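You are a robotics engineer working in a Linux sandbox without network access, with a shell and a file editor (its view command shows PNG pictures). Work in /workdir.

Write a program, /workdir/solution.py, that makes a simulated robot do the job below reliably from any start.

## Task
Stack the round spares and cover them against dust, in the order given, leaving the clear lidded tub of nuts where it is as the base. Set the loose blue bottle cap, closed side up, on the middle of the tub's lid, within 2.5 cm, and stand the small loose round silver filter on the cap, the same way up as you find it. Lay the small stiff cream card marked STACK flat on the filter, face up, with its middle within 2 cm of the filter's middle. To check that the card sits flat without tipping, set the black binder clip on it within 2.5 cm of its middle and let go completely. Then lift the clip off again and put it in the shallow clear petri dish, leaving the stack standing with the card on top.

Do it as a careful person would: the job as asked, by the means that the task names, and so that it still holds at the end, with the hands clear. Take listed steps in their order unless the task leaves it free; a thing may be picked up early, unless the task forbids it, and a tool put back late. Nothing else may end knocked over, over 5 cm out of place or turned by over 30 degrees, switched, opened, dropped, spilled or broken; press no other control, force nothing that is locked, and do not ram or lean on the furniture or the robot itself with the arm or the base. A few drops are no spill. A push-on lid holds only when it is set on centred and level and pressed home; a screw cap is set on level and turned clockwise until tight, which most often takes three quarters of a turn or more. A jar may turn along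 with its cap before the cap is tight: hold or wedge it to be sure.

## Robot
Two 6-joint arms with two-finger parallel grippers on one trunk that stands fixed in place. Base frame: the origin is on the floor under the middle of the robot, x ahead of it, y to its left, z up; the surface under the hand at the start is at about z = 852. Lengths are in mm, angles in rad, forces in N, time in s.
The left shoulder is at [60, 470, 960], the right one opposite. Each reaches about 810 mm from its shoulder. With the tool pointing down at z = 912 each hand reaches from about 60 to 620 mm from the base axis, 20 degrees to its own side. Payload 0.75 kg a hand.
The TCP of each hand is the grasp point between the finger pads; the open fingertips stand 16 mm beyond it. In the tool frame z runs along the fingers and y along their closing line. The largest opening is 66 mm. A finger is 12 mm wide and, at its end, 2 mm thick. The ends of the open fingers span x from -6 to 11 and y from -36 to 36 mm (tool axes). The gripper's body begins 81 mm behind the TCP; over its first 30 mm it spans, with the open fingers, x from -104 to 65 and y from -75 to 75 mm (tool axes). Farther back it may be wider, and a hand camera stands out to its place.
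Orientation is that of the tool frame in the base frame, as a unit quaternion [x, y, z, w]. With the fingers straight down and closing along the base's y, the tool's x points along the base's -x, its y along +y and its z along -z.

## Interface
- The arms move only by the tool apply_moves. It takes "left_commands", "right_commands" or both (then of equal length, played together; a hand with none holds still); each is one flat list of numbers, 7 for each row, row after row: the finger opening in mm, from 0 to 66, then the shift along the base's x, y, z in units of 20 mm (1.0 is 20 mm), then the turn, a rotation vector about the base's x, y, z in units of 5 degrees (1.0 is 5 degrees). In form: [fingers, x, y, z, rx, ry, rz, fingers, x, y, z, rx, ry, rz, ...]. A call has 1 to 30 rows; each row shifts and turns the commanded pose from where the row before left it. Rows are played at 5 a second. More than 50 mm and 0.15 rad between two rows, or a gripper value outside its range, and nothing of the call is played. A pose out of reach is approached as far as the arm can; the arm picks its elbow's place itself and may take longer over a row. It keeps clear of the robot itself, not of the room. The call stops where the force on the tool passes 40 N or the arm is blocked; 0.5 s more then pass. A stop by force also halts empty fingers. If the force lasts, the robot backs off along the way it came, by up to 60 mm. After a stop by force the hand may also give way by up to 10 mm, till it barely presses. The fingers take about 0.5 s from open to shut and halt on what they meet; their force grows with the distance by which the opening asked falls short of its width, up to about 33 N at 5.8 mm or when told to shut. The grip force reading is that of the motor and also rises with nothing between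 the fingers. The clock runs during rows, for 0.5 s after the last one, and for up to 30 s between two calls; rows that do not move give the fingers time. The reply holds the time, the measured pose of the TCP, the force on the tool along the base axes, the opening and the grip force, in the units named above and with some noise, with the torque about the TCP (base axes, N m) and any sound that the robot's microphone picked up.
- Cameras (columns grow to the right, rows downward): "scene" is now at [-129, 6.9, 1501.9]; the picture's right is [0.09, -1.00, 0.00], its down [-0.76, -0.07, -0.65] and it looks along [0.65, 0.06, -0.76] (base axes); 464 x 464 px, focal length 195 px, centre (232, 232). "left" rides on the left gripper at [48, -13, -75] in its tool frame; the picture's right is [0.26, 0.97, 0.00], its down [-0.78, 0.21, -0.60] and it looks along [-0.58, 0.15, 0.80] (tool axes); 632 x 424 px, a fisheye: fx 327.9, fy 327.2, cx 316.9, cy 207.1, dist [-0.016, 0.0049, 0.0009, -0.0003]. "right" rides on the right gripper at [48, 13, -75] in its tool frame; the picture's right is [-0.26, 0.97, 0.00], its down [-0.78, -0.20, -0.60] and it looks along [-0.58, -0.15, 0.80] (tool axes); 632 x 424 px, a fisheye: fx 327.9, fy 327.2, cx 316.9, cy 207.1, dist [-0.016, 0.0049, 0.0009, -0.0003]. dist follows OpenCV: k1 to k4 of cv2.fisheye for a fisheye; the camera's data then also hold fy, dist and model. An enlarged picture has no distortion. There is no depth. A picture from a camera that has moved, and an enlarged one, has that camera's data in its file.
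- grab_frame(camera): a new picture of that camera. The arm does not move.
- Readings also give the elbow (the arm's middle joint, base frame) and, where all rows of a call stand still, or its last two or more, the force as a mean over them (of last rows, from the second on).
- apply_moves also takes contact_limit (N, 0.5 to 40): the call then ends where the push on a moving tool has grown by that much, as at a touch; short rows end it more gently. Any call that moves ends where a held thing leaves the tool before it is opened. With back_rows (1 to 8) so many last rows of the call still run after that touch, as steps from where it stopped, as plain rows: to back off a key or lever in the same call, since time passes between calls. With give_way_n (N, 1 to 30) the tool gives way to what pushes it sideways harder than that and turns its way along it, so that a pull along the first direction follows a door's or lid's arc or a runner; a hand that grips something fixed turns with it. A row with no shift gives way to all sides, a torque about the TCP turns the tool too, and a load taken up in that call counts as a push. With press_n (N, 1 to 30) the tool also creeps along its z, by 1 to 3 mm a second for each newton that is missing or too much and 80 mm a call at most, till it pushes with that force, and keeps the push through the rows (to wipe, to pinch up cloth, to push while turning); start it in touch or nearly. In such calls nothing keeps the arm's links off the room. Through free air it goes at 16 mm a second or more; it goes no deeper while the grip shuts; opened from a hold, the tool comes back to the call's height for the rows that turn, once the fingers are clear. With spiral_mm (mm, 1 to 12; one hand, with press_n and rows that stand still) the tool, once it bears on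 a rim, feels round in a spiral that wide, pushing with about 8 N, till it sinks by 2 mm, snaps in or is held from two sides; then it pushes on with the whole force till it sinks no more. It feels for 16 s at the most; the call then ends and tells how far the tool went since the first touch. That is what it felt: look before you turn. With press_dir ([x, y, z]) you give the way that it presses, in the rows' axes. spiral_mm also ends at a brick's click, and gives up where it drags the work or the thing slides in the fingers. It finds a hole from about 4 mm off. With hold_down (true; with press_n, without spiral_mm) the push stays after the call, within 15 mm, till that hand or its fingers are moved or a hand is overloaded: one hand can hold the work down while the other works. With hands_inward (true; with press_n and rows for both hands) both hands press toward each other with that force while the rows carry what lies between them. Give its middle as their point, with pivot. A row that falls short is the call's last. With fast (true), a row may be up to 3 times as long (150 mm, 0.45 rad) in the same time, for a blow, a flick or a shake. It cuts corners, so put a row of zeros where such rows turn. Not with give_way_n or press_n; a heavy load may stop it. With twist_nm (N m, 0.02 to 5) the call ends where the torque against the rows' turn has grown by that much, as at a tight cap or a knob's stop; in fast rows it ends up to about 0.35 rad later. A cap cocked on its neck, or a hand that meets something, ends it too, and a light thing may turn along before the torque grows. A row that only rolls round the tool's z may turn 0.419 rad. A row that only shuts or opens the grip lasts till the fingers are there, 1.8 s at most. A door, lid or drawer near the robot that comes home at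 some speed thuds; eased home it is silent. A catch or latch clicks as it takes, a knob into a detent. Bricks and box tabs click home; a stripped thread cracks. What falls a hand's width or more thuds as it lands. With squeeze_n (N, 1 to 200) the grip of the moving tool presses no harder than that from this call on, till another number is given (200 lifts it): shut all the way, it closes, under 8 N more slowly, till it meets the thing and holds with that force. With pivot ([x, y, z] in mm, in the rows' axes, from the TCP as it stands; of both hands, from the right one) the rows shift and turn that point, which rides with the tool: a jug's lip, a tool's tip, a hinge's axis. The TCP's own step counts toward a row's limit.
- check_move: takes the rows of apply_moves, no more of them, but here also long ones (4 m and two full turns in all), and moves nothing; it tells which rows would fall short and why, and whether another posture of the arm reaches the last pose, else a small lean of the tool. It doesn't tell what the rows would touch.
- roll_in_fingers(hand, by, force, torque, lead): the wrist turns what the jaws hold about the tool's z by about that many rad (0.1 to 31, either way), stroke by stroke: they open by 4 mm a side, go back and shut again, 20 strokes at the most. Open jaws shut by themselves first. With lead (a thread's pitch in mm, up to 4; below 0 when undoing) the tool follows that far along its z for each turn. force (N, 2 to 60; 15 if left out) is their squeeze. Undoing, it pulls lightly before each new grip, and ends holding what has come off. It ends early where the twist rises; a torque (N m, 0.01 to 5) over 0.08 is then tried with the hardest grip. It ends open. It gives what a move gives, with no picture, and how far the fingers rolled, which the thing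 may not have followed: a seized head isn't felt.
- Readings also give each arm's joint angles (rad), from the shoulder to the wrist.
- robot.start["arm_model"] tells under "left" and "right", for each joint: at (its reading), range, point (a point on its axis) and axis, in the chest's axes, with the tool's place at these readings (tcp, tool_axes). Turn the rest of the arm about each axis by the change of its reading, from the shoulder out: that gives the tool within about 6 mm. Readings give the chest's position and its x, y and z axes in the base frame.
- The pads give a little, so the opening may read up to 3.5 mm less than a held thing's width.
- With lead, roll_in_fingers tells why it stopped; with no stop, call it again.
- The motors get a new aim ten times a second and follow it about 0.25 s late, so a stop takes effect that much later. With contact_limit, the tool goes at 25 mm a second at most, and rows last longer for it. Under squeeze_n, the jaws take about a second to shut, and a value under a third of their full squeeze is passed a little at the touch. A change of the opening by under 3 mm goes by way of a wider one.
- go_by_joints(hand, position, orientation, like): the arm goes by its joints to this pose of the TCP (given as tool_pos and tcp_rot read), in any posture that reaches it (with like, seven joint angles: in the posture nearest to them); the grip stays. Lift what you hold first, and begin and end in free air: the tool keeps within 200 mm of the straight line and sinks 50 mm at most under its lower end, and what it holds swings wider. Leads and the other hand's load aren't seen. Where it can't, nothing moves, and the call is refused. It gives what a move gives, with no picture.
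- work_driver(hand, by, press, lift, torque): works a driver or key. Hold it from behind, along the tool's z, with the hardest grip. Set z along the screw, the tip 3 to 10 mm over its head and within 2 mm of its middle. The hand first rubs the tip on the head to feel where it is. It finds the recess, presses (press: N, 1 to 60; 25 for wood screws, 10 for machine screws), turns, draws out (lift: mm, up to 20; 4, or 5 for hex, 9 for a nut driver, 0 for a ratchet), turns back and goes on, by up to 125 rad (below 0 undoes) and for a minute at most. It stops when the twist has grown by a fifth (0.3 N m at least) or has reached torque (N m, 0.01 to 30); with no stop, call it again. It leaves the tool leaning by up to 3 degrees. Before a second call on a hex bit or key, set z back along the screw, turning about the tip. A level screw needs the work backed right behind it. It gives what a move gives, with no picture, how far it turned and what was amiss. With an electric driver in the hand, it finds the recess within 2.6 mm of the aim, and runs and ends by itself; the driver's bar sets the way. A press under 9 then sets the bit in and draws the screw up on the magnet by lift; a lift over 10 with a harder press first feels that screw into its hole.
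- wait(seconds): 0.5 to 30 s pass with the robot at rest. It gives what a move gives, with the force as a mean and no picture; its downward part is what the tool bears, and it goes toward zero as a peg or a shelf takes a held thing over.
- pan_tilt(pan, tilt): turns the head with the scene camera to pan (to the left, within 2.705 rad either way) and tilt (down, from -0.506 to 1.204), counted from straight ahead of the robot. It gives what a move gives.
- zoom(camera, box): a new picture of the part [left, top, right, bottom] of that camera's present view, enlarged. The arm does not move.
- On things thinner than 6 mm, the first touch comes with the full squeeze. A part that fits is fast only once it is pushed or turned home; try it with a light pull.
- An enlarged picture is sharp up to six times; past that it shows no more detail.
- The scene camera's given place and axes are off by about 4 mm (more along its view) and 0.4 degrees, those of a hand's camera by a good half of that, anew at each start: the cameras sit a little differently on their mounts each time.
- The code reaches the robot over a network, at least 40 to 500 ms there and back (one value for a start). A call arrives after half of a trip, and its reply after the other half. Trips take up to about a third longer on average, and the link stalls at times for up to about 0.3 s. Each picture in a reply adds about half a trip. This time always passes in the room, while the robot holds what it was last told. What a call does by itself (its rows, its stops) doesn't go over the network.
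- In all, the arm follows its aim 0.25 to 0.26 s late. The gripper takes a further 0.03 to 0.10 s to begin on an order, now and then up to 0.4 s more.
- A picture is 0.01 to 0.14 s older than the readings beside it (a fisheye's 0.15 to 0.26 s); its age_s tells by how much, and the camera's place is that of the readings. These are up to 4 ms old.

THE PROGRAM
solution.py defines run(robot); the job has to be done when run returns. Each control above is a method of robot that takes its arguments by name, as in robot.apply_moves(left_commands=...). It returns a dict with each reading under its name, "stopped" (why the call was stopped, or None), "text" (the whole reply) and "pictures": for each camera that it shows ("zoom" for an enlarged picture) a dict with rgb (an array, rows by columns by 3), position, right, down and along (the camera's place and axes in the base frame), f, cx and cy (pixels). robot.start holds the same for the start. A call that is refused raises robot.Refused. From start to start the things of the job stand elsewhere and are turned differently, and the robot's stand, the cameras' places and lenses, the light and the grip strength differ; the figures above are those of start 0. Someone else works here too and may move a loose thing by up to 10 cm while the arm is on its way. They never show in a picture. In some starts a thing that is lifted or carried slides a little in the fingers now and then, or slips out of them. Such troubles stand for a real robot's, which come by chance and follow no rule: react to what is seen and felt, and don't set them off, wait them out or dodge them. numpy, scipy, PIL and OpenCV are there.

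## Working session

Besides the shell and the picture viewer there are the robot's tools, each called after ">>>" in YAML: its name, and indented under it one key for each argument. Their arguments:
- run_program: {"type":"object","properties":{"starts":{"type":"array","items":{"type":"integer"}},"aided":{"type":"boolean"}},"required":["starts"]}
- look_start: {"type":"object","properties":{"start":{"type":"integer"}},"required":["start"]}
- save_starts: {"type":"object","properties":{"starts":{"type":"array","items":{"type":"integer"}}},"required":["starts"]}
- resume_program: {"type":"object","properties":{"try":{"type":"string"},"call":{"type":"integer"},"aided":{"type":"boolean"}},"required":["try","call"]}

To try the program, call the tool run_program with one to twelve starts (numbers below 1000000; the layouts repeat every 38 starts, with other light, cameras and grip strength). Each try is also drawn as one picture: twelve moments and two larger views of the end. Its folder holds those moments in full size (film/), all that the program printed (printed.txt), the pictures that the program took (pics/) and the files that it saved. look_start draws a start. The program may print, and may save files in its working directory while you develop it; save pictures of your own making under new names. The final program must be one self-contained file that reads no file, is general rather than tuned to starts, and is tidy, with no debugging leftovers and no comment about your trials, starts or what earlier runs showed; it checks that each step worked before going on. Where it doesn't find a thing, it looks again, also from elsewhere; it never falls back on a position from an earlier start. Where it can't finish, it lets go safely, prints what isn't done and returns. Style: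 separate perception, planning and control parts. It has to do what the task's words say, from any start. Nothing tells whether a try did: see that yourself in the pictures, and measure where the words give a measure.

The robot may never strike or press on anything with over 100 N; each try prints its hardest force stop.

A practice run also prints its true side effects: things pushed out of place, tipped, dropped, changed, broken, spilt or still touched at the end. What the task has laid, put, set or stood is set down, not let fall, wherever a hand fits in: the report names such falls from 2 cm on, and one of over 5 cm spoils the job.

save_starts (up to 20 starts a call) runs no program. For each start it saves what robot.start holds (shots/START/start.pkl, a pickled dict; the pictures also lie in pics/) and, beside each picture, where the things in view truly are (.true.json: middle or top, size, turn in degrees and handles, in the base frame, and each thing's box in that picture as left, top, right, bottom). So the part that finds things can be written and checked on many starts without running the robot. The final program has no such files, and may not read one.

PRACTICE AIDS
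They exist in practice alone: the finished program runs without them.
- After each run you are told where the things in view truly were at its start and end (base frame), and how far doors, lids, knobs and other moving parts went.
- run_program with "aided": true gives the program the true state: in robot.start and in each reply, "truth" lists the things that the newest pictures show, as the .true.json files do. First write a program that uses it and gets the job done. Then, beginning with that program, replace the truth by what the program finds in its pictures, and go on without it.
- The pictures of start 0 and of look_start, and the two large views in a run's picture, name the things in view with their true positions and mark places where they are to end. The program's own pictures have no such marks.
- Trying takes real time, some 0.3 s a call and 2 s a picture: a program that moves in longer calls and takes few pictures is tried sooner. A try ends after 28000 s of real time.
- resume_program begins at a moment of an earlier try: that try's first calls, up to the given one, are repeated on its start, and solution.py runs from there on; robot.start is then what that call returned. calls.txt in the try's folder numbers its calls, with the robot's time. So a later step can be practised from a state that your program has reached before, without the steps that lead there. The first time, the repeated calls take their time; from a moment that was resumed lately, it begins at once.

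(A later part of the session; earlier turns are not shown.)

```bash
cd /workdir && ls && wc -l src/*.py dev/*.py && cat src/00_header.py src/10_geometry.py
```

```text
build.py
dev
mont.py
pics
runs
shots
solution.py
src
start0
tabulate.py
view
    25 src/00_header.py
   211 src/10_geometry.py
   205 src/20_calibration.py
   275 src/30_shapes.py
    12 src/50_planning.py
   215 src/60_control.py
    99 dev/base.py
    23 dev/err0.py
    16 dev/err1.py
    48 dev/fit.py
    42 dev/fit2.py
    14 dev/fr.py
    48 dev/reg.py
    63 dev/reg2.py
   953 dev/sol.py
     8 dev/t1.py
    16 dev/t10.py
    17 dev/t11.py
     9 dev/t12.py
    13 dev/t2.py
    11 dev/t3.py
     6 dev/t4.py
    13 dev/t5.py
     6 dev/t6.py
    19 dev/t7.py
     5 dev/t8.py
    28 dev/t9.py
    43 dev/util.py
     3 dev/x1.py
    34 dev/x2.py
    50 dev/x_common.py
  2530 total
"""Stack a cap, a filter and a card on a tub, test the card with a binder clip, put the clip away.

Lengths are in mm, angles in rad, places in the robot's base frame.  The parts of the file:

  geometry    arm kinematics and camera models
  perception  self-calibration on the bench's pattern; finding and measuring the things
  planning    hand poses and paths that are in reach and clear of the things
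  control     moving the soft-jointed arms and the fingers
  job         the steps, each checked before the next
"""
from dataclasses import dataclass, field, replace
from typing import Callable, NamedTuple

import cv2
import numpy as np
from scipy.optimize import least_squares
from scipy.spatial.transform import Rotation

BENCH_Z = 852.0
UP = np.array([0.0, 0.0, 1.0])
SIDES = ("left", "right")


class Trouble(Exception):
    """A step could not be done."""
# ======================================================================================
# Geometry
# ======================================================================================

UPPER_ARM = np.array([59.55, 0.0, 300.0])
FOREARM = 300.0
WRIST_TO_TCP = 200.0
JOINT_RANGE = np.array([[-3.054, 3.054], [-1.815, 1.221], [0.035, 3.106],
                        [-3.054, 3.054], [-1.832, 2.199], [-3.054, 3.054]])


def about_x(angle):
    c, s = np.cos(angle), np.sin(angle)
    return np.array([[1.0, 0.0, 0.0], [0.0, c, -s], [0.0, s, c]])


def about_y(angle):
    c, s = np.cos(angle), np.sin(angle)
    return np.array([[c, 0.0, s], [0.0, 1.0, 0.0], [-s, 0.0, c]])


def about_z(angle):
    c, s = np.cos(angle), np.sin(angle)
    return np.array([[c, -s, 0.0], [s, c, 0.0], [0.0, 0.0, 1.0]])


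def turn_by(vector):
    return cv2.Rodrigues(np.asarray(vector, float))[0]


def turn_of(matrix):
    return Rotation.from_matrix(matrix).as_rotvec()


def norm(vectors):
    return np.linalg.norm(vectors, axis=-1)


def unit(vectors):
    return vectors / np.maximum(norm(vectors), 1e-9)[..., None]


def wrap(angle, period=2 * np.pi):
    return (angle + period / 2) % period - period / 2


def bearing(vector):
    return np.arctan2(vector[1], vector[0])


@dataclass(frozen=True, eq=False)
class Pose:
    """A frame: its origin and its axes (as columns)."""
    at: np.ndarray
    axes: np.ndarray = field(default_factory=lambda: np.eye(3))

    def __matmul__(self, inner):
        return Pose(self.outward(inner.at), self.axes @ inner.axes)

    def outward(self, points):
        return np.asarray(points) @ self.axes.T + self.at

    def inward(self, points):
        return (np.asarray(points) - self.at) @ self.axes

    def inverse(self):
        return Pose(-self.at @ self.axes, self.axes.T)

    def shifted(self, shift):
        return Pose(self.at + shift, self.axes)

    def nudged(self, change):
        """Shifted by change[:3] and turned about its origin by change[3:] (outer axes)."""
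        return Pose(self.at + change[:3], turn_by(change[3:]) @ self.axes)

    def change_to(self, other):
        return np.r_[other.at - self.at, turn_of(other.axes @ self.axes.T)]

    @property
    def yaw(self):
        return bearing(self.axes[:, 0])

    @property
    def lean(self):
        return np.arccos(np.clip(self.axes[2, 2], -1.0, 1.0))


def level_pose(at, yaw=0.0):
    return Pose(np.array(at, float), about_z(yaw))


def hand_axes(heading, tilt, roll=0.0):
    """Fingers swung from straight down towards `heading` by `tilt`, then rolled."""
    return about_z(heading) @ about_y(np.pi - tilt) @ about_z(roll)


@dataclass(frozen=True, eq=False)
class Kinematics:
    """An arm's geometry; the left arm's roll joints count the other way round (`mirror`)."""
    shoulder: np.ndarray
    mirror: float

    def chain(self, joints):
        """The elbow, the wrist and the pose of the TCP."""
        axes = about_z(self.mirror * joints[0]) @ about_y(joints[1])
        elbow = self.shoulder + axes @ UPPER_ARM
        axes = axes @ about_y(joints[2])
        wrist = elbow + FOREARM * axes[:, 2]
        axes = axes @ about_z(self.mirror * joints[3]) @ about_y(joints[4]) @ about_z(self.mirror * joints[5])
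        return elbow, wrist, Pose(wrist + WRIST_TO_TCP * axes[:, 2], axes)

    def forward(self, joints):
        return self.chain(joints)[2]

    def jacobian(self, joints):
        pose = self.forward(joints)
        return np.array([pose.change_to(self.forward(joints + step)) / 1e-4 for step in 1e-4 * np.eye(6)]).T

    def postures(self, pose, margin=0.1):
        """The elbow-up joint vectors that give this pose, `margin` inside the joints' ranges."""
        upper = norm(UPPER_ARM)
        wrist = pose.at - WRIST_TO_TCP * pose.axes[:, 2] - self.shoulder
        span = norm(wrist)
        if not 100.0 < span < upper + FOREARM:
            return []
        heading, slope = bearing(wrist), np.arctan2(norm(wrist[:2]), wrist[2])
        above = np.arccos((upper ** 2 + span ** 2 - FOREARM ** 2) / (2 * upper * span))
        below = np.arccos((FOREARM ** 2 + span ** 2 - upper ** 2) / (2 * FOREARM * span))
        shoulder = slope - above - np.arctan2(UPPER_ARM[0], UPPER_ARM[2])
        rest = (about_z(heading) @ about_y(slope + below)).T @ pose.axes
        found = []
        for flip in (1.0, -1.0):
            joints = np.array([self.mirror * heading, shoulder, slope + below - shoulder,
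                               self.mirror * np.arctan2(flip * rest[1, 2], flip * rest[0, 2]),
                               flip * np.arccos(np.clip(rest[2, 2], -1.0, 1.0)),
                               self.mirror * np.arctan2(flip * rest[2, 1], -flip * rest[2, 0])])
            if np.all(joints > JOINT_RANGE[:, 0] + margin) and np.all(joints < JOINT_RANGE[:, 1] - margin):
                found.append(joints)
        return found

    def nearest_posture(self, pose, joints):
        found = self.postures(pose, margin=0.03)
        return min(found, key=lambda other: np.abs(other - joints).sum()) if found else None

    def sharpened(self, joints, pose):
        """Coarse joint readings, improved with the finer reading of the tool's pose."""
        weight = np.repeat([1 / 0.1, 1 / 0.0007], 3)
        slope = weight[:, None] * self.jacobian(joints)
        miss = weight * self.forward(joints).change_to(pose)
        return joints + np.linalg.solve(slope.T @ slope + np.eye(6) / 0.0007 ** 2, slope.T @ miss)


NOMINAL = {"left": Kinematics(np.array([60.0, 470.0, 960.0]), -1.0),
           "right": Kinematics(np.array([60.0, -470.0, 960.0]), 1.0)}


@dataclass(frozen=True, eq=False)
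class View:
    """A picture, the pose of its camera (axes: right, down, along) and its lens."""
    camera: str
    rgb: np.ndarray
    pose: Pose
    focal: np.ndarray
    centre: np.ndarray
    fisheye: np.ndarray = None
    motors: np.ndarray = None
    opening: float = 66.0
    hidden: np.ndarray = None  # the pixels that a hand covers

    @property
    def range(self):
        """The distance at which a pixel spans 1.2 mm."""
        return 1.2 * self.focal[0]

    @property
    def size(self):
        return np.array(self.rgb.shape[1::-1])

    def project(self, points):
        """Pixel (column, row) of each point; far outside the picture if it lies behind."""
        local = self.pose.inward(points)
        if self.fisheye is None:
            flat = local[..., :2] / np.maximum(local[..., 2:], 1e-3)
        else:
            radius = np.maximum(norm(local[..., :2]), 1e-9)
            angle = np.minimum(np.arctan2(radius, local[..., 2]), 1.6)
            flat = local[..., :2] * (angle * self._stretch(angle) / radius)[..., None]
        return np.clip(self.centre + self.focal * flat, -2e4, 2e4)

    def rays(self, pixels):
        flat = (np.asarray(pixels, float) - self.centre) / self.focal
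        if self.fisheye is not None:
            radius = angle = np.maximum(norm(flat), 1e-9)
            for _ in range(4):
                angle = radius / self._stretch(angle)
            flat = flat * (np.tan(np.minimum(angle, 1.5)) / radius)[..., None]
        return unit(np.concatenate([flat, np.ones_like(flat[..., :1])], -1)) @ self.pose.axes.T

    def on_level(self, pixels, height):
        return meet_level(self.pose.at, self.rays(pixels), height)

    def shows(self, points, border=2.0):
        pixels = self.project(points)
        return np.all((pixels > border) & (pixels < self.size - 1 - border), axis=-1)

    def _stretch(self, angle):
        return 1 + sum(k * angle ** (2 * n + 2) for n, k in enumerate(self.fisheye))


def meet_level(origin, rays, height):
    return origin + rays * ((height - origin[2]) / np.minimum(rays[..., 2:], -1e-3))
```

```bash
cd /workdir && cat src/20_calibration.py
```

```text
# ======================================================================================
# Perception: self-calibration on the bench's mottled pattern
# ======================================================================================

CELL = 2.0
BENCH_AREA = ((200.0, 860.0), (-500.0, 620.0))
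FINGER_HULL = np.array([[x, y, z] for z, xs, ys in ((17, (-4, 9), (-1, 2)), (-40, (-21, 18), (4, 26)),
                                                    (-55, (-27, 27), (6, 28)), (-76, (-20, 20), (7, 28)))
                        for x in xs for y in ys], float)


def level_grid(area, height, cell):
    xs, ys = (np.arange(low, high, cell) for low, high in area)
    return np.stack([*np.meshgrid(xs, ys, indexing="ij"), np.full((len(xs), len(ys)), height)], -1)


BENCH_GRID = level_grid(BENCH_AREA, BENCH_Z, CELL)


def sample(image, pixels):
    """Values of an image at an array (rows x columns x 2) of sub-pixel places."""
    pixels = pixels.astype(np.float32)
    return cv2.remap(image, pixels[..., 0], pixels[..., 1], cv2.INTER_LINEAR,
                     borderMode=cv2.BORDER_REPLICATE)


def sample_all(image, pixels):
    """The same for a list of places of any length."""
    rows = pixels.reshape(len(pixels), -1, 2)
    values = np.concatenate([sample(image, part) for part in np.array_split(rows, len(rows) // 30000 + 1)])
    return values.reshape(pixels.shape[:-1] + image.shape[2:])


def blur(image, sigma):
    return cv2.GaussianBlur(image, (0, 0), sigma)


def grow(mask, pixels):
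    disc = cv2.getStructuringElement(cv2.MORPH_ELLIPSE, (2 * pixels + 1,) * 2)
    return cv2.dilate(mask.astype(np.uint8), disc) > 0


def brightness(view):
    return np.log(view.rgb.astype(np.float32).mean(-1) + 4.0)


def finger_mask(view, hand):
    """Where the fingers of the hand that carries this camera are in its picture."""
    mask = np.zeros(view.rgb.shape[:2], np.uint8)
    share = np.linspace(0.0, 1.0, 6)[:, None, None, None]
    hull = (FINGER_HULL[:, None] * share + FINGER_HULL[None] * (1 - share)).reshape(-1, 3)
    for sign in (1.0, -1.0):
        points = hand.outward((hull + [0.0, view.opening / 2, 0.0]) * [1.0, sign, 1.0])
        points = points[view.pose.inward(points)[:, 2] > 8.0]
        cv2.fillConvexPoly(mask, cv2.convexHull(view.project(points).astype(np.int32)), 1)
    return mask > 0


def bench_pattern(view, grid):
    """The band-passed picture laid on the bench, and where it shows bare bench."""
    pixels = view.project(grid)
    valid = view.shows(grid, 3.0) & (unit(grid - view.pose.at)[..., 2] < -0.3)
    if view.hidden is not None:
        valid &= sample(grow(view.hidden, 6).astype(np.uint8), pixels) == 0
    shade = sample(blur(brightness(view), 0.8), pixels)
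    if valid.any():
        odd = np.abs(shade - np.percentile(shade[valid], 30)) > 0.75
        valid &= ~grow(odd & valid, 2)
    weight = valid.astype(np.float32)
    fine, coarse = (blur(shade * weight, s) / (blur(weight, s) + 1e-4) for s in (1.0, 8.0))
    return np.clip(fine - coarse, -0.3, 0.3) * weight, valid


def bench_map(tiles):
    """One pattern of the whole bench from the scene camera's enlarged tiles."""
    total, weights = 0.0, 1e-6
    for tile in tiles:
        pattern, valid = bench_pattern(tile, BENCH_GRID)
        weight = np.minimum(cv2.distanceTransform(valid.astype(np.uint8), cv2.DIST_L2, 3), 20.0)
        total, weights = total + pattern * weight, weights + weight
    return (total / weights).astype(np.float32)


def peak_offset(before, peak, after):
    return 0.5 * (before - after) / np.minimum(before - 2 * peak + after, -1e-9)


def match_patterns(pattern, valid, reference, reach, half=9):
    """Grid cells of `pattern` and the cells of `reference` that show the same spot."""
    reference = np.pad(reference, reach)
    stride = 5 if reach < 20 else 8
    filled = cv2.blur(valid.astype(np.float32), (2 * half + 1,) * 2, borderType=cv2.BORDER_CONSTANT)
    pairs = []
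    for i, j in stride * np.argwhere(filled[::stride, ::stride] > 0.85):
        patch = pattern[max(i - half, 0):i + half + 1, max(j - half, 0):j + half + 1]
        if patch.shape != (2 * half + 1,) * 2 or patch.std() < 0.008:
            continue
        window = reference[i - half:i + half + 2 * reach + 1, j - half:j + half + 2 * reach + 1]
        score = cv2.matchTemplate(window, patch, cv2.TM_CCOEFF_NORMED)
        a, b = np.unravel_index(score.argmax(), score.shape)
        if score[a, b] > 0.65 and 0 < min(a, b) and max(a, b) < 2 * reach:
            pairs.append([i, j, i + a - reach + peak_offset(*score[a - 1:a + 2, b]),
                          j + b - reach + peak_offset(*score[a, b - 1:b + 2])])
    if len(pairs) < 25:
        return None
    pairs = np.array(pairs, np.float32)
    agree = cv2.findHomography(pairs[:, :2].copy(), pairs[:, 2:].copy(), cv2.RANSAC,
                               0.7 if reach < 5 else 2.0)[1]
    if agree is None or agree.sum() < max(25, 0.3 * len(pairs)):
        return None
    return pairs[agree.ravel() > 0]


class Calibration:
    """Joint offsets, camera mounts, arm bases and bench height that make all cameras agree."""

    ARM_SPREAD = np.r_[0.03, 0.015, 0.015, 0.06, 0.06, 0.06, [2.0] * 3, [0.004] * 3, 15.0, 15.0, 3.0]
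    SPREAD = np.r_[ARM_SPREAD, ARM_SPREAD, [5.0] * 3, [0.007] * 3, 1.0]
    PART = {"left": slice(0, 15), "right": slice(15, 30), "scene": slice(30, 36)}

    def __init__(self, mounts):
        self.mounts = mounts
        self.errors = np.zeros(len(self.SPREAD))
        self.scene_pose = None
        self.reference = None
        self.sightings = {}

    def set_map(self, tiles):
        self.scene_pose = tiles[0].pose
        self.reference = bench_map(tiles)

    @property
    def bench(self):
        return BENCH_Z + self.errors[-1]

    def offsets(self, side):
        return self.errors[self.PART[side]][:6]

    def kinematics(self, side):
        return replace(NOMINAL[side], shoulder=NOMINAL[side].shoulder + self.errors[self.PART[side]][12:])

    def hand(self, view):
        return self.kinematics(view.camera).forward(view.motors + self.offsets(view.camera))

    def corrected(self, view):
        view = replace(view, pose=self._camera(view.camera, view.motors, self.errors))
        return view if view.camera == "scene" else replace(view, hidden=finger_mask(view, self.hand(view)))

    def learn(self, view, reaches):
        """Match a hand camera's picture to the map, ever more narrowly; tell if that worked."""
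        before = self.errors
        for reach in reaches:
            sighting = self._sight(self.corrected(view), reach)
            if sighting is None:
                self.sightings.pop(view, None)
                self.errors = before
                return False
            self.sightings[view] = sighting
            self._solve()
        return True

    def misfit(self, side):
        """The angle by which this hand's pictures typically still disagree with the map."""
        misses = [norm(self._miss(view, self.errors)) for view in self.sightings if view.camera == side]
        return np.median(np.concatenate(misses)) if misses else np.inf

    def _camera(self, camera, motors, errors):
        part = errors[self.PART[camera]]
        if camera == "scene":
            return self.scene_pose.nudged(part)
        hand = NOMINAL[camera].forward(motors + part[:6]).shifted(part[12:])
        return hand @ self.mounts[camera].nudged(part[6:12])

    def _spots(self, scene_rays, errors):
        scene = self._camera("scene", None, errors)
        return meet_level(scene.at, scene_rays @ scene.axes.T, BENCH_Z + errors[-1])

    def _sight(self, view, reach):
        """Rays of the hand camera and of the scene camera to the same spots, in their own axes."""
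        def scene_rays(cells):
            spots = BENCH_GRID[0, 0] + CELL * np.concatenate([cells, 0 * cells[..., :1]], -1)
            return unit(self.scene_pose.inward(spots))

        grid = self._spots(unit(self.scene_pose.inward(BENCH_GRID)), self.errors)
        pairs = match_patterns(*bench_pattern(view, grid), self.reference, reach)
        if pairs is None:
            return None
        pairs = pairs[np.linspace(0, len(pairs) - 1, min(len(pairs), 120)).astype(int)].astype(float)
        own = unit(view.pose.inward(self._spots(scene_rays(pairs[:, :2]), self.errors)))
        return own, scene_rays(pairs[:, 2:])

    def _miss(self, view, errors):
        own, scene_rays = self.sightings[view]
        camera = self._camera(view.camera, view.motors, errors)
        return unit(camera.inward(self._spots(scene_rays, errors))) - own

    def _solve(self):
        def misses(scaled):
            errors = scaled * self.SPREAD
            rays = np.concatenate([self._miss(view, errors) for view in self.sightings])
            rays = rays / (1 + (norm(rays)[:, None] / 0.004) ** 2) ** 0.25
            return np.r_[rays.ravel() / 0.004, scaled]

        self.errors = least_squares(misses, self.errors / self.SPREAD, method="lm",
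                                    xtol=1e-4, ftol=1e-5).x * self.SPREAD
```

```bash
cd /workdir && cat src/30_shapes.py
```

```text
# ======================================================================================
# Perception: the things' shapes, and how they are matched to pictures
# ======================================================================================
# An edge is a row of 13 numbers: a point, the edge's direction there, the outward normals
# of the two faces that meet in it, and 1 if it shows only where it is part of the outline.


def edge_rows(points, directions, face, other_face, outline_only=False):
    parts = np.broadcast_arrays(points, unit(directions), face, other_face)
    return np.column_stack([*parts, np.full(len(points), float(outline_only))])


def spokes(count, start=0.0):
    angles = (np.arange(count) + start) * 2 * np.pi / count
    return np.column_stack([np.cos(angles), np.sin(angles), np.zeros(count)])


def rim(radius, height, facing=0.0, count=48):
    """A level circle: the top (1) or bottom (-1) edge of a cylinder, or (0) one seen from all sides."""
    outward = spokes(count)
    faces = (facing * UP, outward) if facing else (UP, -UP)
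    return edge_rows(radius * outward + height * UP, np.cross(UP, outward), *faces)


def flank(radii, heights, count=5):
    """The two straight lines that bound a cylinder or cone in a picture."""
    direction = (radii[1] - radii[0]) * spokes(48) + (heights[1] - heights[0]) * UP
    return np.vstack([edge_rows(radii[0] * spokes(48) + heights[0] * UP + share * direction, direction,
                                spokes(48, -0.5), spokes(48, 0.5), True)
                      for share in (np.arange(count) + 0.5) / count])


def line(corners, step, faces=(UP, -UP)):
    rows = []
    for start, end in zip(np.array(corners[:-1], float), np.array(corners[1:], float)):
        count = max(1, round(norm(end - start) / step))
        shares = (np.arange(count)[:, None] + 0.5) / count
        rows.append(edge_rows(start + shares * (end - start), end - start, *np.array(faces, float)))
    return np.vstack(rows)


def mirrored(edges):
    return np.vstack([edges, edges * np.r_[[1.0, -1.0, 1.0] * 4, 1.0]])


def clip_edges():
    """The clip on its side: x runs from its mouth through its spine (the origin) to its handles."""
    top, side, back = (-0.45, 0.0, 0.9), (0.0, 1.0, 0.0), (1.0, 0.0, 0.0)
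    mouth, shoulder, heel = (-19.4, 12.7, 2.0), (0.0, 12.7, 11.3), (0.0, 12.7, 1.6)
    return mirrored(np.vstack([
        line([(-19.4, 0.0, 2.0), mouth, shoulder, (0.0, 0.0, 11.3)], 2.5),
        line([mouth, heel], 3.0, (side, side)),
        line([heel, shoulder], 3.0, (side, back)),
        line([(-14.6, 8.0, 6.4), (4.0, 5.0, 14.7), (19.2, 7.8, 22.2), (19.2, 0.0, 22.2)], 2.5, (top, back)),
        line([(6.0, 5.3, 2.2), (19.1, 7.7, 2.2), (19.1, 0.0, 2.2)], 3.0)]))


@dataclass(frozen=True, eq=False)
class Shape:
    """A thing as it stands: the origin is in the middle of its underside."""
    name: str
    radius: float
    height: float
    edges: np.ndarray
    colours: Callable
    symmetry: float = 0.0  # the turn after which it looks the same; 0 for round things
    detail: float = 0.25  # the finest edge detail that is worth looking at
    step: float = 2.5  # of the grid on which it is searched

    def bounds(self, margin=0.0):
        side = self.radius + margin
        return np.array([[x, y, z] for x in (-side, side) for y in (-side, side) for z in (0.0, self.height)])

    def standing(self, play):
        """How far the six coordinates may be off when it stands level at a known height."""
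        return np.array([play, play, 0.0, 0.0, 0.0, play / self.radius * (self.symmetry > 0)])

    def seen(self, eyes):
        """Which edges face each eye (given in the thing's frame)."""
        points, facing = self.edges[:, :3], []
        for normals in (self.edges[:, 6:9], self.edges[:, 9:12]):
            facing.append(eyes @ normals.T > (points * normals).sum(1))
        return np.where(self.edges[:, 12] > 0, facing[0] ^ facing[1], facing[0] | facing[1])


# Colour tests: the log colours on the thing and round it, both relative to the bench.
def is_blue(on, _):
    return (on[..., 2] - on[..., 1] > 0.2) & (on[..., 1] > on[..., 0])


def is_pale(on, _):
    return (on.mean(-1) > 0.45) & (np.ptp(on, axis=-1) < 0.4)


def is_pale_spot(on, around):
    return is_pale(on, around) & (on.mean(-1) - around.mean(-1) > 0.35)


def is_dark(on, around):
    return (on.mean(-1) < 0.8) & (around.mean(-1) < 0.8) & (np.ptp(on, axis=-1) < 0.3)


CARD_CORNERS = np.array([[63.5, 38.0, 0.0], [-63.5, 38.0, 0.0], [-63.5, -38.0, 0.0], [63.5, -38.0, 0.0]])
TUB = Shape("tub", 60.5, 122.0, np.vstack([rim(60.5, 122.0, 1, 72), flank((48.0, 57.0), (0.0, 108.0), 10),
                                           rim(48.0, 0.0, -1)]), is_pale, detail=0.5, step=5.0)
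CAP = Shape("cap", 23.5, 26.0, np.vstack([rim(23.3, 25.7, 1), flank((23.5, 23.5), (0.0, 25.0)),
                                          rim(23.5, 0.0, -1)]), is_blue)
FILTER = Shape("filter", 18.5, 22.0, np.vstack([rim(18.4, 12.5, 1), flank((18.5, 18.5), (4.5, 12.5), 3),
                                                rim(18.4, 4.5, -1)]), is_pale_spot)
CARD = Shape("card", 74.0, 0.4, line([*CARD_CORNERS, CARD_CORNERS[0]], 4.0), is_pale, np.pi, step=4.0)
CLIP = Shape("clip", 23.0, 23.0, clip_edges(), is_dark, 2 * np.pi, detail=0.5)
DISH = Shape("dish", 44.0, 14.0, np.vstack([rim(43.5, 14.0, 0, 64), rim(43.5, 1.0)]), is_dark, detail=0.7, step=3.0)


def without_print(image, scale):
    """Brightness with fine dark print wiped out, and how yellow each spot is."""
    disc = cv2.getStructuringElement(cv2.MORPH_ELLIPSE, (2 * round(1.5 * scale) + 1,) * 2)
    yellow = cv2.medianBlur(image[..., :2].min(-1) - image[..., 2], 5)
    return np.dstack([cv2.morphologyEx(image.mean(-1), cv2.MORPH_CLOSE, disc), 3.0 * yellow])


def weakest_share(support, seen, normals):
    """The mean support of the edges that are seen, in the direction where it is weakest."""
    weights = (normals @ spokes(8)[:4, :2].T) ** 2 * seen[..., None]
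    return ((weights * support[..., None]).sum(-2) / (weights.sum(-2) + 4.0)).min(-1)


class EdgeImage:
    """The direction and strength of a picture's edges, at the scale that suits one thing."""

    def __init__(self, view, shape, place):
        self.view, self.shape = view, shape
        self.scale = view.focal[0] / norm(place - view.pose.at)
        self.grain = max(0.8, shape.detail * self.scale)
        image = view.rgb.astype(np.float32)
        if shape is CARD:
            image = without_print(image, self.scale)
        image = blur(image, 0.7 * self.grain)
        across, down = (cv2.Sobel(image, cv2.CV_32F, *order) for order in ((1, 0), (0, 1)))
        tensor = blur(np.dstack([(across ** 2 - down ** 2).sum(-1), 2 * (across * down).sum(-1),
                                 (across ** 2 + down ** 2).sum(-1)]), self.grain)
        self.tensor = tensor / (6.0 * np.median(tensor[..., 2]) + 1.0)
        self.visible = np.ones(image.shape[:2], np.uint8) if view.hidden is None else (~view.hidden).astype(np.uint8)
        self.visible[:2] = self.visible[-2:] = self.visible[:, :2] = self.visible[:, -2:] = 0

    def agreement(self, turns, places, tolerance):
        """For each turn and place, how much of the shape's edges the picture bears out."""
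        directions = blur(self.tensor[..., :2] / (self.tensor[..., 2:] + 1.0), max(0.5, 0.6 * tolerance * self.scale))
        stride = max(1, (self.shape.edges[:, 12] == 0).sum() // 45)
        edges, scores = self.shape.edges[::stride], []
        for axes in turns:
            for part in np.array_split(places, len(places) // 2000 + 1):
                seen = self.shape.seen((self.view.pose.at - part) @ axes)[:, ::stride]
                used = seen.any(0)
                pixels, normals = self._laid(part[:, None] + edges[used, :3] @ axes.T, edges[used, 3:6] @ axes.T)
                seen = seen[:, used] & (sample(self.visible, pixels) > 0)
                scores.append(weakest_share(self._along(sample(directions, pixels), normals), seen, normals))
        return np.concatenate(scores).reshape(len(turns), len(places))

    def trace(self, pose, reach):
        """The thing's points in view, the nearest fitting edge for each, its normal and a weight."""
        edges = self.shape.edges[self.shape.seen(pose.inward(self.view.pose.at))]
        pixels, normals = self._laid(pose.outward(edges[:, :3]), edges[:, 3:6] @ pose.axes.T)
        shown = sample(self.visible, pixels[None])[0] > 0
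        edges, pixels, normals = edges[shown], pixels[shown], normals[shown]
        if not shown.any():
            return edges[:, :3], pixels, normals, np.zeros(0)
        steps = np.linspace(-1.0, 1.0, 31)
        reach = max(reach * self.scale, 2.5 * self.grain)
        spots = pixels[:, None] + reach * steps[:, None] * normals[:, None]
        strength = np.sqrt(np.maximum(self._along(sample(self.tensor, spots), normals[:, None]), 0.0))
        peaks = (strength[:, 1:-1] >= strength[:, :-2]) & (strength[:, 1:-1] >= strength[:, 2:])
        merit = peaks * np.sqrt(strength[:, 1:-1]) * np.exp(-1.5 * steps[1:-1] ** 2)
        best, rows = merit.argmax(1) + 1, np.arange(len(edges))
        before, peak, after = (strength[rows, best + k] for k in (-1, 0, 1))
        offsets = reach * (steps[best] + np.clip(peak_offset(before, peak, after), -0.5, 0.5) / 15.0)
        weights = (merit.max(1) > 0) * peak ** 2 / (peak ** 2 + 1.0)
        return edges[:, :3], pixels + offsets[:, None] * normals, normals, weights

    def _laid(self, points, directions):
        pixels = self.view.project(points)
        along = unit(self.view.project(points + 0.5 * directions) - pixels)
        return pixels, along[..., ::-1] * [1.0, -1.0]

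    @staticmethod
    def _along(tensor, normals):
        across, down = normals[..., 0], normals[..., 1]
        return tensor[..., 0] * (across ** 2 - down ** 2) + tensor[..., 1] * 2 * across * down


class Fit(NamedTuple):
    pose: Pose
    quality: float  # the share of the shape's edges that the pictures bear out


def fit_edges(images, start, spread, reaches=(3.0, 2.0, 1.0, 0.5)):
    """The pose near `start` that fits the pictures' edges, and the share of edges that it explains.

    `spread` is how far each of the six coordinates may be off; 0 fixes it."""
    spread = np.array(spread, float)
    free = spread > 0

    def pose_for(scaled):
        change = np.zeros(6)
        change[free] = scaled * spread[free]
        return start.nudged(change)

    def misses(scaled):
        pose = pose_for(scaled)
        return np.concatenate([((image.view.project(pose.outward(points)) - found) * normals).sum(1) / image.grain
                               for image, (points, found, normals, _) in zip(images, traces)])

    def costs(scaled):
        miss = misses(scaled)
        return np.r_[np.sign(miss) * np.sqrt(weights * np.log1p(miss ** 2)), scaled]

    scaled = np.zeros(free.sum())
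    for reach in reaches:
        traces = [image.trace(pose_for(scaled), reach) for image in images]
        weights = np.concatenate([trace[3] for trace in traces])
        scaled = least_squares(costs, scaled, method="lm", xtol=1e-4, ftol=1e-4).x
    support = weights * (np.abs(misses(scaled)) < 1.3)
    return Fit(pose_for(scaled), weakest_share(support, support >= 0, np.vstack([trace[2] for trace in traces])))


def colour_fits(view, shape, places):
    """At which places the picture's colours would suit the thing."""
    image = np.log(view.rgb.astype(np.float32) + 4.0)
    shade = image.mean(-1)
    bench = np.median(image[np.abs(shade - np.percentile(shade, 25)) < 0.15], axis=0)
    scale = view.focal[0] / np.median(norm(places - view.pose.at))
    image = blur(image - bench, max(1.0, 2.0 * scale))
    middle = places + min(shape.height, shape.edges[:, 2].max()) * UP
    parts = [np.median(sample_all(image, view.project(middle[:, None] + radius * spokes(5))), axis=1)
             for radius in (0.45 * shape.radius, 1.5 * shape.radius + 5.0)]
    return shape.colours(*parts) & view.shows(middle, 0.5 * shape.radius * scale)


def candidates(view, shape, places, count=3):
    """The likeliest poses, well apart, of a thing that stands at one of these places."""
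    places = places[view.shows(places + shape.height * UP) & (norm(places - view.pose.at) < view.range)]
    places = places[colour_fits(view, shape, places)] if len(places) else places
    if not len(places):
        return []
    image = EdgeImage(view, shape, np.median(places, axis=0))
    if shape is CLIP:
        busy = blur(image.tensor[..., 2] / (image.tensor[..., 2] + 1.0) * image.visible, 7.0 * image.scale)
        busy = sample_all(busy, view.project(places + 8.0 * UP))
        places = places[np.argsort(-busy)[:max(400, (busy > 0.35).sum())]]
    yaws = np.arange(0.0, max(shape.symmetry, 0.01), 1.5 * shape.step / shape.radius)
    scores = image.agreement([about_z(yaw) for yaw in yaws], places, shape.step)
    found = []
    for _ in range(count):
        turn, place = np.unravel_index(scores.argmax(), scores.shape)
        if scores[turn, place] < 0.03:
            break
        found.append(fit_edges([image], level_pose(places[place], yaws[turn]), shape.standing(5.0)))
        scores[:, norm(places - places[place]) < min(0.7 * shape.radius, 15.0)] = 0.0
    return found


def confirmed(views, shape, pose):
    """The pose fitted to all views that bear it out, and how well the best three viewpoints do."""
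    fits = {}
    for view in views:
        if view.shows(pose.at) and norm(pose.at - view.pose.at) < view.range:
            image = EdgeImage(view, shape, pose.at)
            quality = fit_edges([image], pose, shape.standing(0.7), (1.5, 0.5)).quality
            viewpoint = tuple(view.pose.at.round())
            fits[viewpoint] = max(fits.get(viewpoint, (0.0, image)), (quality, image), key=lambda fit: fit[0])
    best = sorted(fits.values(), key=lambda fit: -fit[0])[:3]
    if not best:
        return Fit(pose, 0.0)
    return Fit(fit_edges([image for _, image in best], pose, shape.standing(3.0)).pose,
               np.mean([quality for quality, _ in best]))
```

```bash
cd /workdir && cat src/50_planning.py src/60_control.py dev/x_common.py dev/x1.py; cat build.py
```

```text
def straight_path(model, joints, target):
    """Joint vectors along the straight line to a pose, or None where the arm cannot follow it."""
    start = model.forward(joints)
    change = start.change_to(target)
    steps = int(np.ceil(max(norm(change[:3]) / 15.0, norm(change[3:]) / 0.06, 1e-9)))
    path = [joints]
    for step in range(1, steps + 1):
        joints = model.nearest_posture(start.nudged(change * step / steps), joints)
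        if joints is None or np.abs(joints - path[-1]).max() > 0.5:
            return None
        path.append(joints)
    return path[1:]
# ======================================================================================
# Control
# ======================================================================================

OPEN = 66.0
LIGHT_JOINTS = np.array([True, False, False, True, True, True])


class Blocked(Trouble):
    """A move was stopped before its end."""


def friction_band(model, joints):
    """Middle and half width of the range by which each joint's aim can lead it while it rests."""
    elbow, wrist, tool = model.chain(joints)
    outward = unit(np.r_[(wrist - model.shoulder)[:2], 0.0])
    levers = (np.array([elbow, wrist, tool.at]) - model.shoulder) @ outward / 1000.0
    load = levers @ [11.0, 13.0, 4.6]
    middle = [0.0, -0.0023 * load, -0.006, 0.0, 0.0, 0.0]
    half = [0.002, 0.010 + 0.0008 * abs(load), 0.008, 0.003, 0.004, 0.003]
    return np.array(middle), np.array(half)


class Link:
    """The robot, its latest readings and its cameras."""

    def __init__(self, robot):
        self.robot = robot
        self.readings = robot.start
        self.calibration = Calibration({
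            side: self._tool(side).inverse() @ self._pose(robot.start["pictures"][side]) for side in SIDES})
        self._wide = {name: self._view(name, picture) for name, picture in robot.start["pictures"].items()}

    def call(self, control, **arguments):
        try:
            reply = getattr(self.robot, control)(**arguments)
        except self.robot.Refused as refusal:
            raise Trouble(f"{control} was refused: {refusal}") from refusal
        if "left_tool_pos" in reply:
            self.readings = reply
        return reply

    def motors(self, side, tool=None):
        coarse = np.delete(self.readings[f"{side}_joint angles"], 2)
        return NOMINAL[side].sharpened(coarse, tool or self._tool(side))

    def picture(self, camera):
        """A full picture, placed by the readings alone."""
        picture = self.call("grab_frame", camera=camera)["pictures"][camera]
        self._wide[camera] = self._view(camera, picture)
        return self._wide[camera]

    def enlarged(self, camera, middle, half):
        """An enlarged square of the camera's view, placed by the readings alone."""
        size = self._wide[camera].size
        half = min(max(half, size[0] / 12), size.min() / 2)
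        middle = np.clip(middle, half, size - half)
        box = [float(edge) for edge in np.r_[middle - half, middle + half]]
        return self._view(camera, self.call("zoom", camera=camera, box=box)["pictures"]["zoom"])

    def outlook(self, camera):
        """What the camera covers now, without taking a picture."""
        motors = None if camera == "scene" else self.motors(camera)
        return self.calibration.corrected(replace(self._wide[camera], motors=motors))

    def close_up(self, camera, points):
        """A calibrated, enlarged picture that holds these points."""
        pixels = self.outlook(camera).project(points)
        low, high = pixels.min(0), pixels.max(0)
        return self.calibration.corrected(self.enlarged(camera, (low + high) / 2, (high - low).max() / 2))

    def _tool(self, side):
        return Pose(np.array(self.readings[f"{side}_tool_pos"]),
                    Rotation.from_quat(self.readings[f"{side}_tcp_rot"]).as_matrix())

    @staticmethod
    def _pose(picture):
        axes = np.array([picture["right"], picture["down"], picture["along"]]).T
        return Pose(np.array(picture["position"]), Rotation.from_matrix(axes).as_matrix())

    def _view(self, camera, picture):
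        view = View(camera, picture["rgb"], self._pose(picture),
                    np.array([picture["f"], picture.get("fy", picture["f"])]),
                    np.array([picture["cx"], picture["cy"]]) - 0.5,
                    picture["dist"] if picture.get("model") == "fisheye" else None)
        if camera == "scene":
            return view
        tool = view.pose @ self.calibration.mounts[camera].inverse()
        return replace(view, motors=self.motors(camera, tool), opening=self.readings[f"{camera}_grip_width"])


class Arm:
    """One arm.  Poses and joints are the calibrated ones; friction is made up for joint by joint."""

    def __init__(self, link, side):
        self.link, self.side = link, side
        self.opening = OPEN
        self._forget_aim()

    @property
    def model(self):
        return self.link.calibration.kinematics(self.side)

    @property
    def joints(self):
        return self.link.motors(self.side) + self.link.calibration.offsets(self.side)

    @property
    def pose(self):
        return self.model.forward(self.joints)

    @property
    def width(self):
        return self.link.readings[f"{self.side}_grip_width"]

    def follow(self, path, pace=30.0, **options):
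        """Go through these joint vectors, by about `pace` mm a row, easing in and out."""
        knots = np.array([self.joints, *path])
        poses = [self.model.forward(joints) for joints in knots]
        changes = np.array([a.change_to(b) for a, b in zip(poses, poses[1:])])
        lengths = np.maximum(norm(changes[:, :3]), 330.0 * np.abs(np.diff(knots, axis=0)).max(1))
        lengths = np.r_[0.0, np.cumsum(np.maximum(lengths, 330.0 * norm(changes[:, 3:])) + 1e-6)]
        rows = int(np.ceil(1.3 * lengths[-1] / pace))
        time = np.arange(1, rows + 1) / rows
        along = lengths[-1] * (time - 0.3 * np.sin(2 * np.pi * time) / (2 * np.pi))
        self._drive(np.array([np.interp(along, lengths, column) for column in knots.T]).T, **options)

    def straight(self, target, pace=20.0, **options):
        path = straight_path(self.model, self.joints, target)
        if path is None:
            raise Trouble(f"the {self.side} hand cannot go straight to {target.at.round()}")
        self.follow(path, pace, **options)

    def swing(self, joints):
        """Go to a posture through free air, also where the wrist has to flip."""
        aim = joints - self.link.calibration.offsets(self.side)
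        pose = NOMINAL[self.side].forward(aim)
        reply = self.link.call("go_by_joints", hand=self.side, position=pose.at.tolist(),
                               orientation=Rotation.from_matrix(pose.axes).as_quat().tolist(),
                               like=np.insert(aim, 2, 0.0).tolist())
        self._check(reply)
        middle, half = friction_band(self.model, joints)
        self._aim = aim
        self._lead = np.clip((joints - self.joints - middle) / half, -1.0, 1.0)

    def settle(self, target, point=(0.0, 0.0, 0.0), tolerance=0.8, lean=0.03, tries=10):
        """Bring a point of the hand to where `target` has it; the wrist does the fine work."""
        for _ in range(tries):
            miss = self._miss(self.pose, target, point)
            if norm(miss[:3]) < tolerance and norm(miss[3:]) < lean:
                break
            goal = self.wrist_posture(target, point)
            miss = self._miss(self.model.forward(goal), target, point)
            if norm(miss[:3]) > 0.9 * tolerance or norm(miss[3:]) > 0.9 * lean:
                goal = self.model.nearest_posture(target, self.joints)
            if goal is None:
                raise Trouble(f"{target.at.round()} is out of the {self.side} hand's reach")
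            self.follow([goal], pace=8.0)
        return norm(self._miss(self.pose, target, point)[:3])

    def wrist_posture(self, target, point=(0.0, 0.0, 0.0)):
        """The joints that come nearest to `target` with shoulder and elbow left as they are."""
        joints, weight = self.joints, np.repeat([1.0, 25.0], 3)
        for _ in range(3):
            pose, slope = self.model.forward(joints), self.model.jacobian(joints)
            slope[:3] += np.cross(slope[3:].T, pose.axes @ point).T
            slope = np.vstack([weight[:, None] * slope[:, LIGHT_JOINTS], 3.0 * np.eye(4)])
            miss = np.r_[weight * self._miss(pose, target, point), np.zeros(4)]
            joints[LIGHT_JOINTS] += np.linalg.lstsq(slope, miss, rcond=None)[0]
        return joints

    def fingers(self, opening, rows=1, **options):
        """Open or shut the fingers evenly over so many rows."""
        openings = np.linspace(self.opening, opening, rows + 1)[1:]
        self._play([self._aim] * (rows + 2), [*openings, opening, opening], **options)

    @staticmethod
    def _miss(pose, target, point):
        return np.r_[target.outward(point) - pose.outward(point), pose.change_to(target)[3:]]

    def _drive(self, path, **options):
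        """Play one row for each joint vector, then rest the aims in the middle of their bands."""
        start = self.joints
        middle, half = friction_band(self.model, start)
        bias = self._aim - start - middle - self._lead * half
        moving = np.abs(np.r_[[start], path] - start).max(0) > 0.0008
        aims, lead, last = [], self._lead, start
        for joints in path:
            lead = np.where(np.abs(joints - last) > 1e-5, np.sign(joints - last), lead) * moving
            middle, half = friction_band(self.model, joints)
            aims.append(joints + bias + middle + lead * half)
            last = joints
        aims += [aims[-1]] * 2
        self._play(aims, [self.opening] * len(aims), **options)
        self._lead = np.clip((self._aim - bias - self.joints - middle) / half, -1.0, 1.0)

    def _play(self, aims, openings, **options):
        rows, pose = [], NOMINAL[self.side].forward(self._aim)
        for aim, opening in zip(aims, openings):
            change = pose.change_to(NOMINAL[self.side].forward(aim))
            parts = int(np.ceil(max(norm(change[:3]) / 48.0, norm(change[3:]) / 0.145, 1e-9)))
            rows += [np.r_[opening, change[:3] / 20.0 / parts, np.degrees(change[3:]) / 5.0 / parts]] * parts
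            pose = pose.nudged(change)
        self._aim, self.opening = aims[-1], openings[-1]
        for batch in np.array_split(np.array(rows), int(np.ceil(len(rows) / 30))):
            self._check(self.link.call("apply_moves", **{f"{self.side}_commands": batch.ravel().tolist()},
                                       **options))

    def _check(self, reply):
        if reply["stopped"]:
            self._forget_aim()
            raise Blocked(f"the {self.side} arm was stopped: {reply['stopped']}")

    def _forget_aim(self):
        self._aim, self._lead = self.link.motors(self.side), np.zeros(6)
import pickle, time
np.set_printoptions(suppress=True,linewidth=200,precision=2)
D=np.radians
def truth(link,name):
    for t in link.truths.values():
        if t['name']==name: return t
def spy(link):
    link.truths={t['name']:t for t in link.robot.start.get('truth') or []}
    call=link.call
    def c(*a,**k):
        r=call(*a,**k)
        for t in r.get('truth') or []: link.truths[t['name']]=t
        return r
    link.call=c
def dumpviews(name,obj):
    def conv(o):
        if isinstance(o,View): return {'__view':1,**{k:conv(v) for k,v in o.__dict__.items()}}
        if isinstance(o,Pose): return {'__pose':1,'at':o.at,'axes':o.axes}
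        if isinstance(o,(list,tuple)): return [conv(x) for x in o]
        if isinstance(o,dict): return {k:conv(v) for k,v in o.items()}
        return o
    pickle.dump(conv(obj),open(name,'wb'))
CAL={'left':[((350,270,1090),-35,0,0),((330,330,1060),-10,15,45),((400,180,1070),-65,20,-40),((500,300,1080),-25,30,0),((420,40,1100),-35,45,60),((380,60,1090),-80,35,-50),((300,200,1060),-50,5,0)],
     'right':[((320,-170,1090),50,0,0),((340,-80,1070),65,15,40),((330,-130,1060),25,20,-45),((460,-230,1110),25,5,0),((420,-60,1090),50,35,0),((330,-20,1080),70,25,-60)]}
def prepare(robot):
    link=Link(robot); spy(link); arms={s:Arm(link,s) for s in SIDES}; cal=link.calibration
    L,R=arms['left'],arms['right']
    p=L.pose
    if p.at[1]>480:
        L.straight(p.shifted([-15,0,0])); L.straight(Pose(np.array([p.at[0]-15,560,min(p.at[2],1170)]),p.axes),30); L.straight(Pose(np.array([215,400,1170.]),hand_axes(D(-10),0)),30)
    park={s:NOMINAL[s].postures(Pose(np.array([280,-NOMINAL[s].mirror*380.,1220]),hand_axes(NOMINAL[s].mirror*D(22),D(15))))[0] for s in SIDES}
    for s in SIDES: arms[s].swing(park[s])
    link.call('pan_tilt',pan=0.0,tilt=0.75)
    sc=link.picture('scene')
    tiles=[link.enlarged('scene',sc.project([x,y,BENCH_Z]),39) for x,ys in((360,(420,220,20,-180,-380)),(610,(420,180,-60,-300))) for y in ys]
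    cal.set_map(tiles); views=[]
    for s in SIDES:
        n=0
        for at,h,t,r in CAL[s]:
            a=arms[s]; a.follow([a.model.nearest_posture(Pose(np.array(at,float),hand_axes(D(h),D(t),D(r))),a.joints)],40)
            v=link.picture(s); views.append(v); t0=time.time()
            ok=cal.learn(v,(40,8,3) if n==0 else (15,3)); n+=ok
            if not ok: print('view failed',s,at)
        arms[s].follow([park[s]],40)
    for v in list(cal.sightings): cal.learn(v,(3,))
    e=cal.errors
    log=open('log.txt','a')
    for s in SIDES: x=e[cal.PART[s]]; print(s,np.degrees(x[:6]),x[6:9],np.degrees(x[9:12]),x[12:],'misfit px %.2f'%(cal.misfit(s)*328),file=log)
    print('scene',e[30:33],np.degrees(e[33:36]),'bench',e[36],file=log); log.close()
    return link,arms,park,tiles,views
def run(robot):
    link,arms,park,tiles,views=prepare(robot)
    dumpviews('survey.pkl',{'tiles':tiles,'views':views,'errors':link.calibration.errors,'mounts':link.calibration.mounts,'truth':link.truths})
import glob,sys
parts=[open(f).read().strip('\n') for f in sorted(glob.glob('/workdir/src/*.py'))]
lib='\n\n\n'.join(parts)+'\n'
open('/workdir/dev/sol.py','w').write(lib)
tail=''.join('\n\n'+open(f).read() for f in sys.argv[1:])
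open('/workdir/solution.py','w').write(lib+tail)
compile(lib+tail,'solution.py','exec')
```

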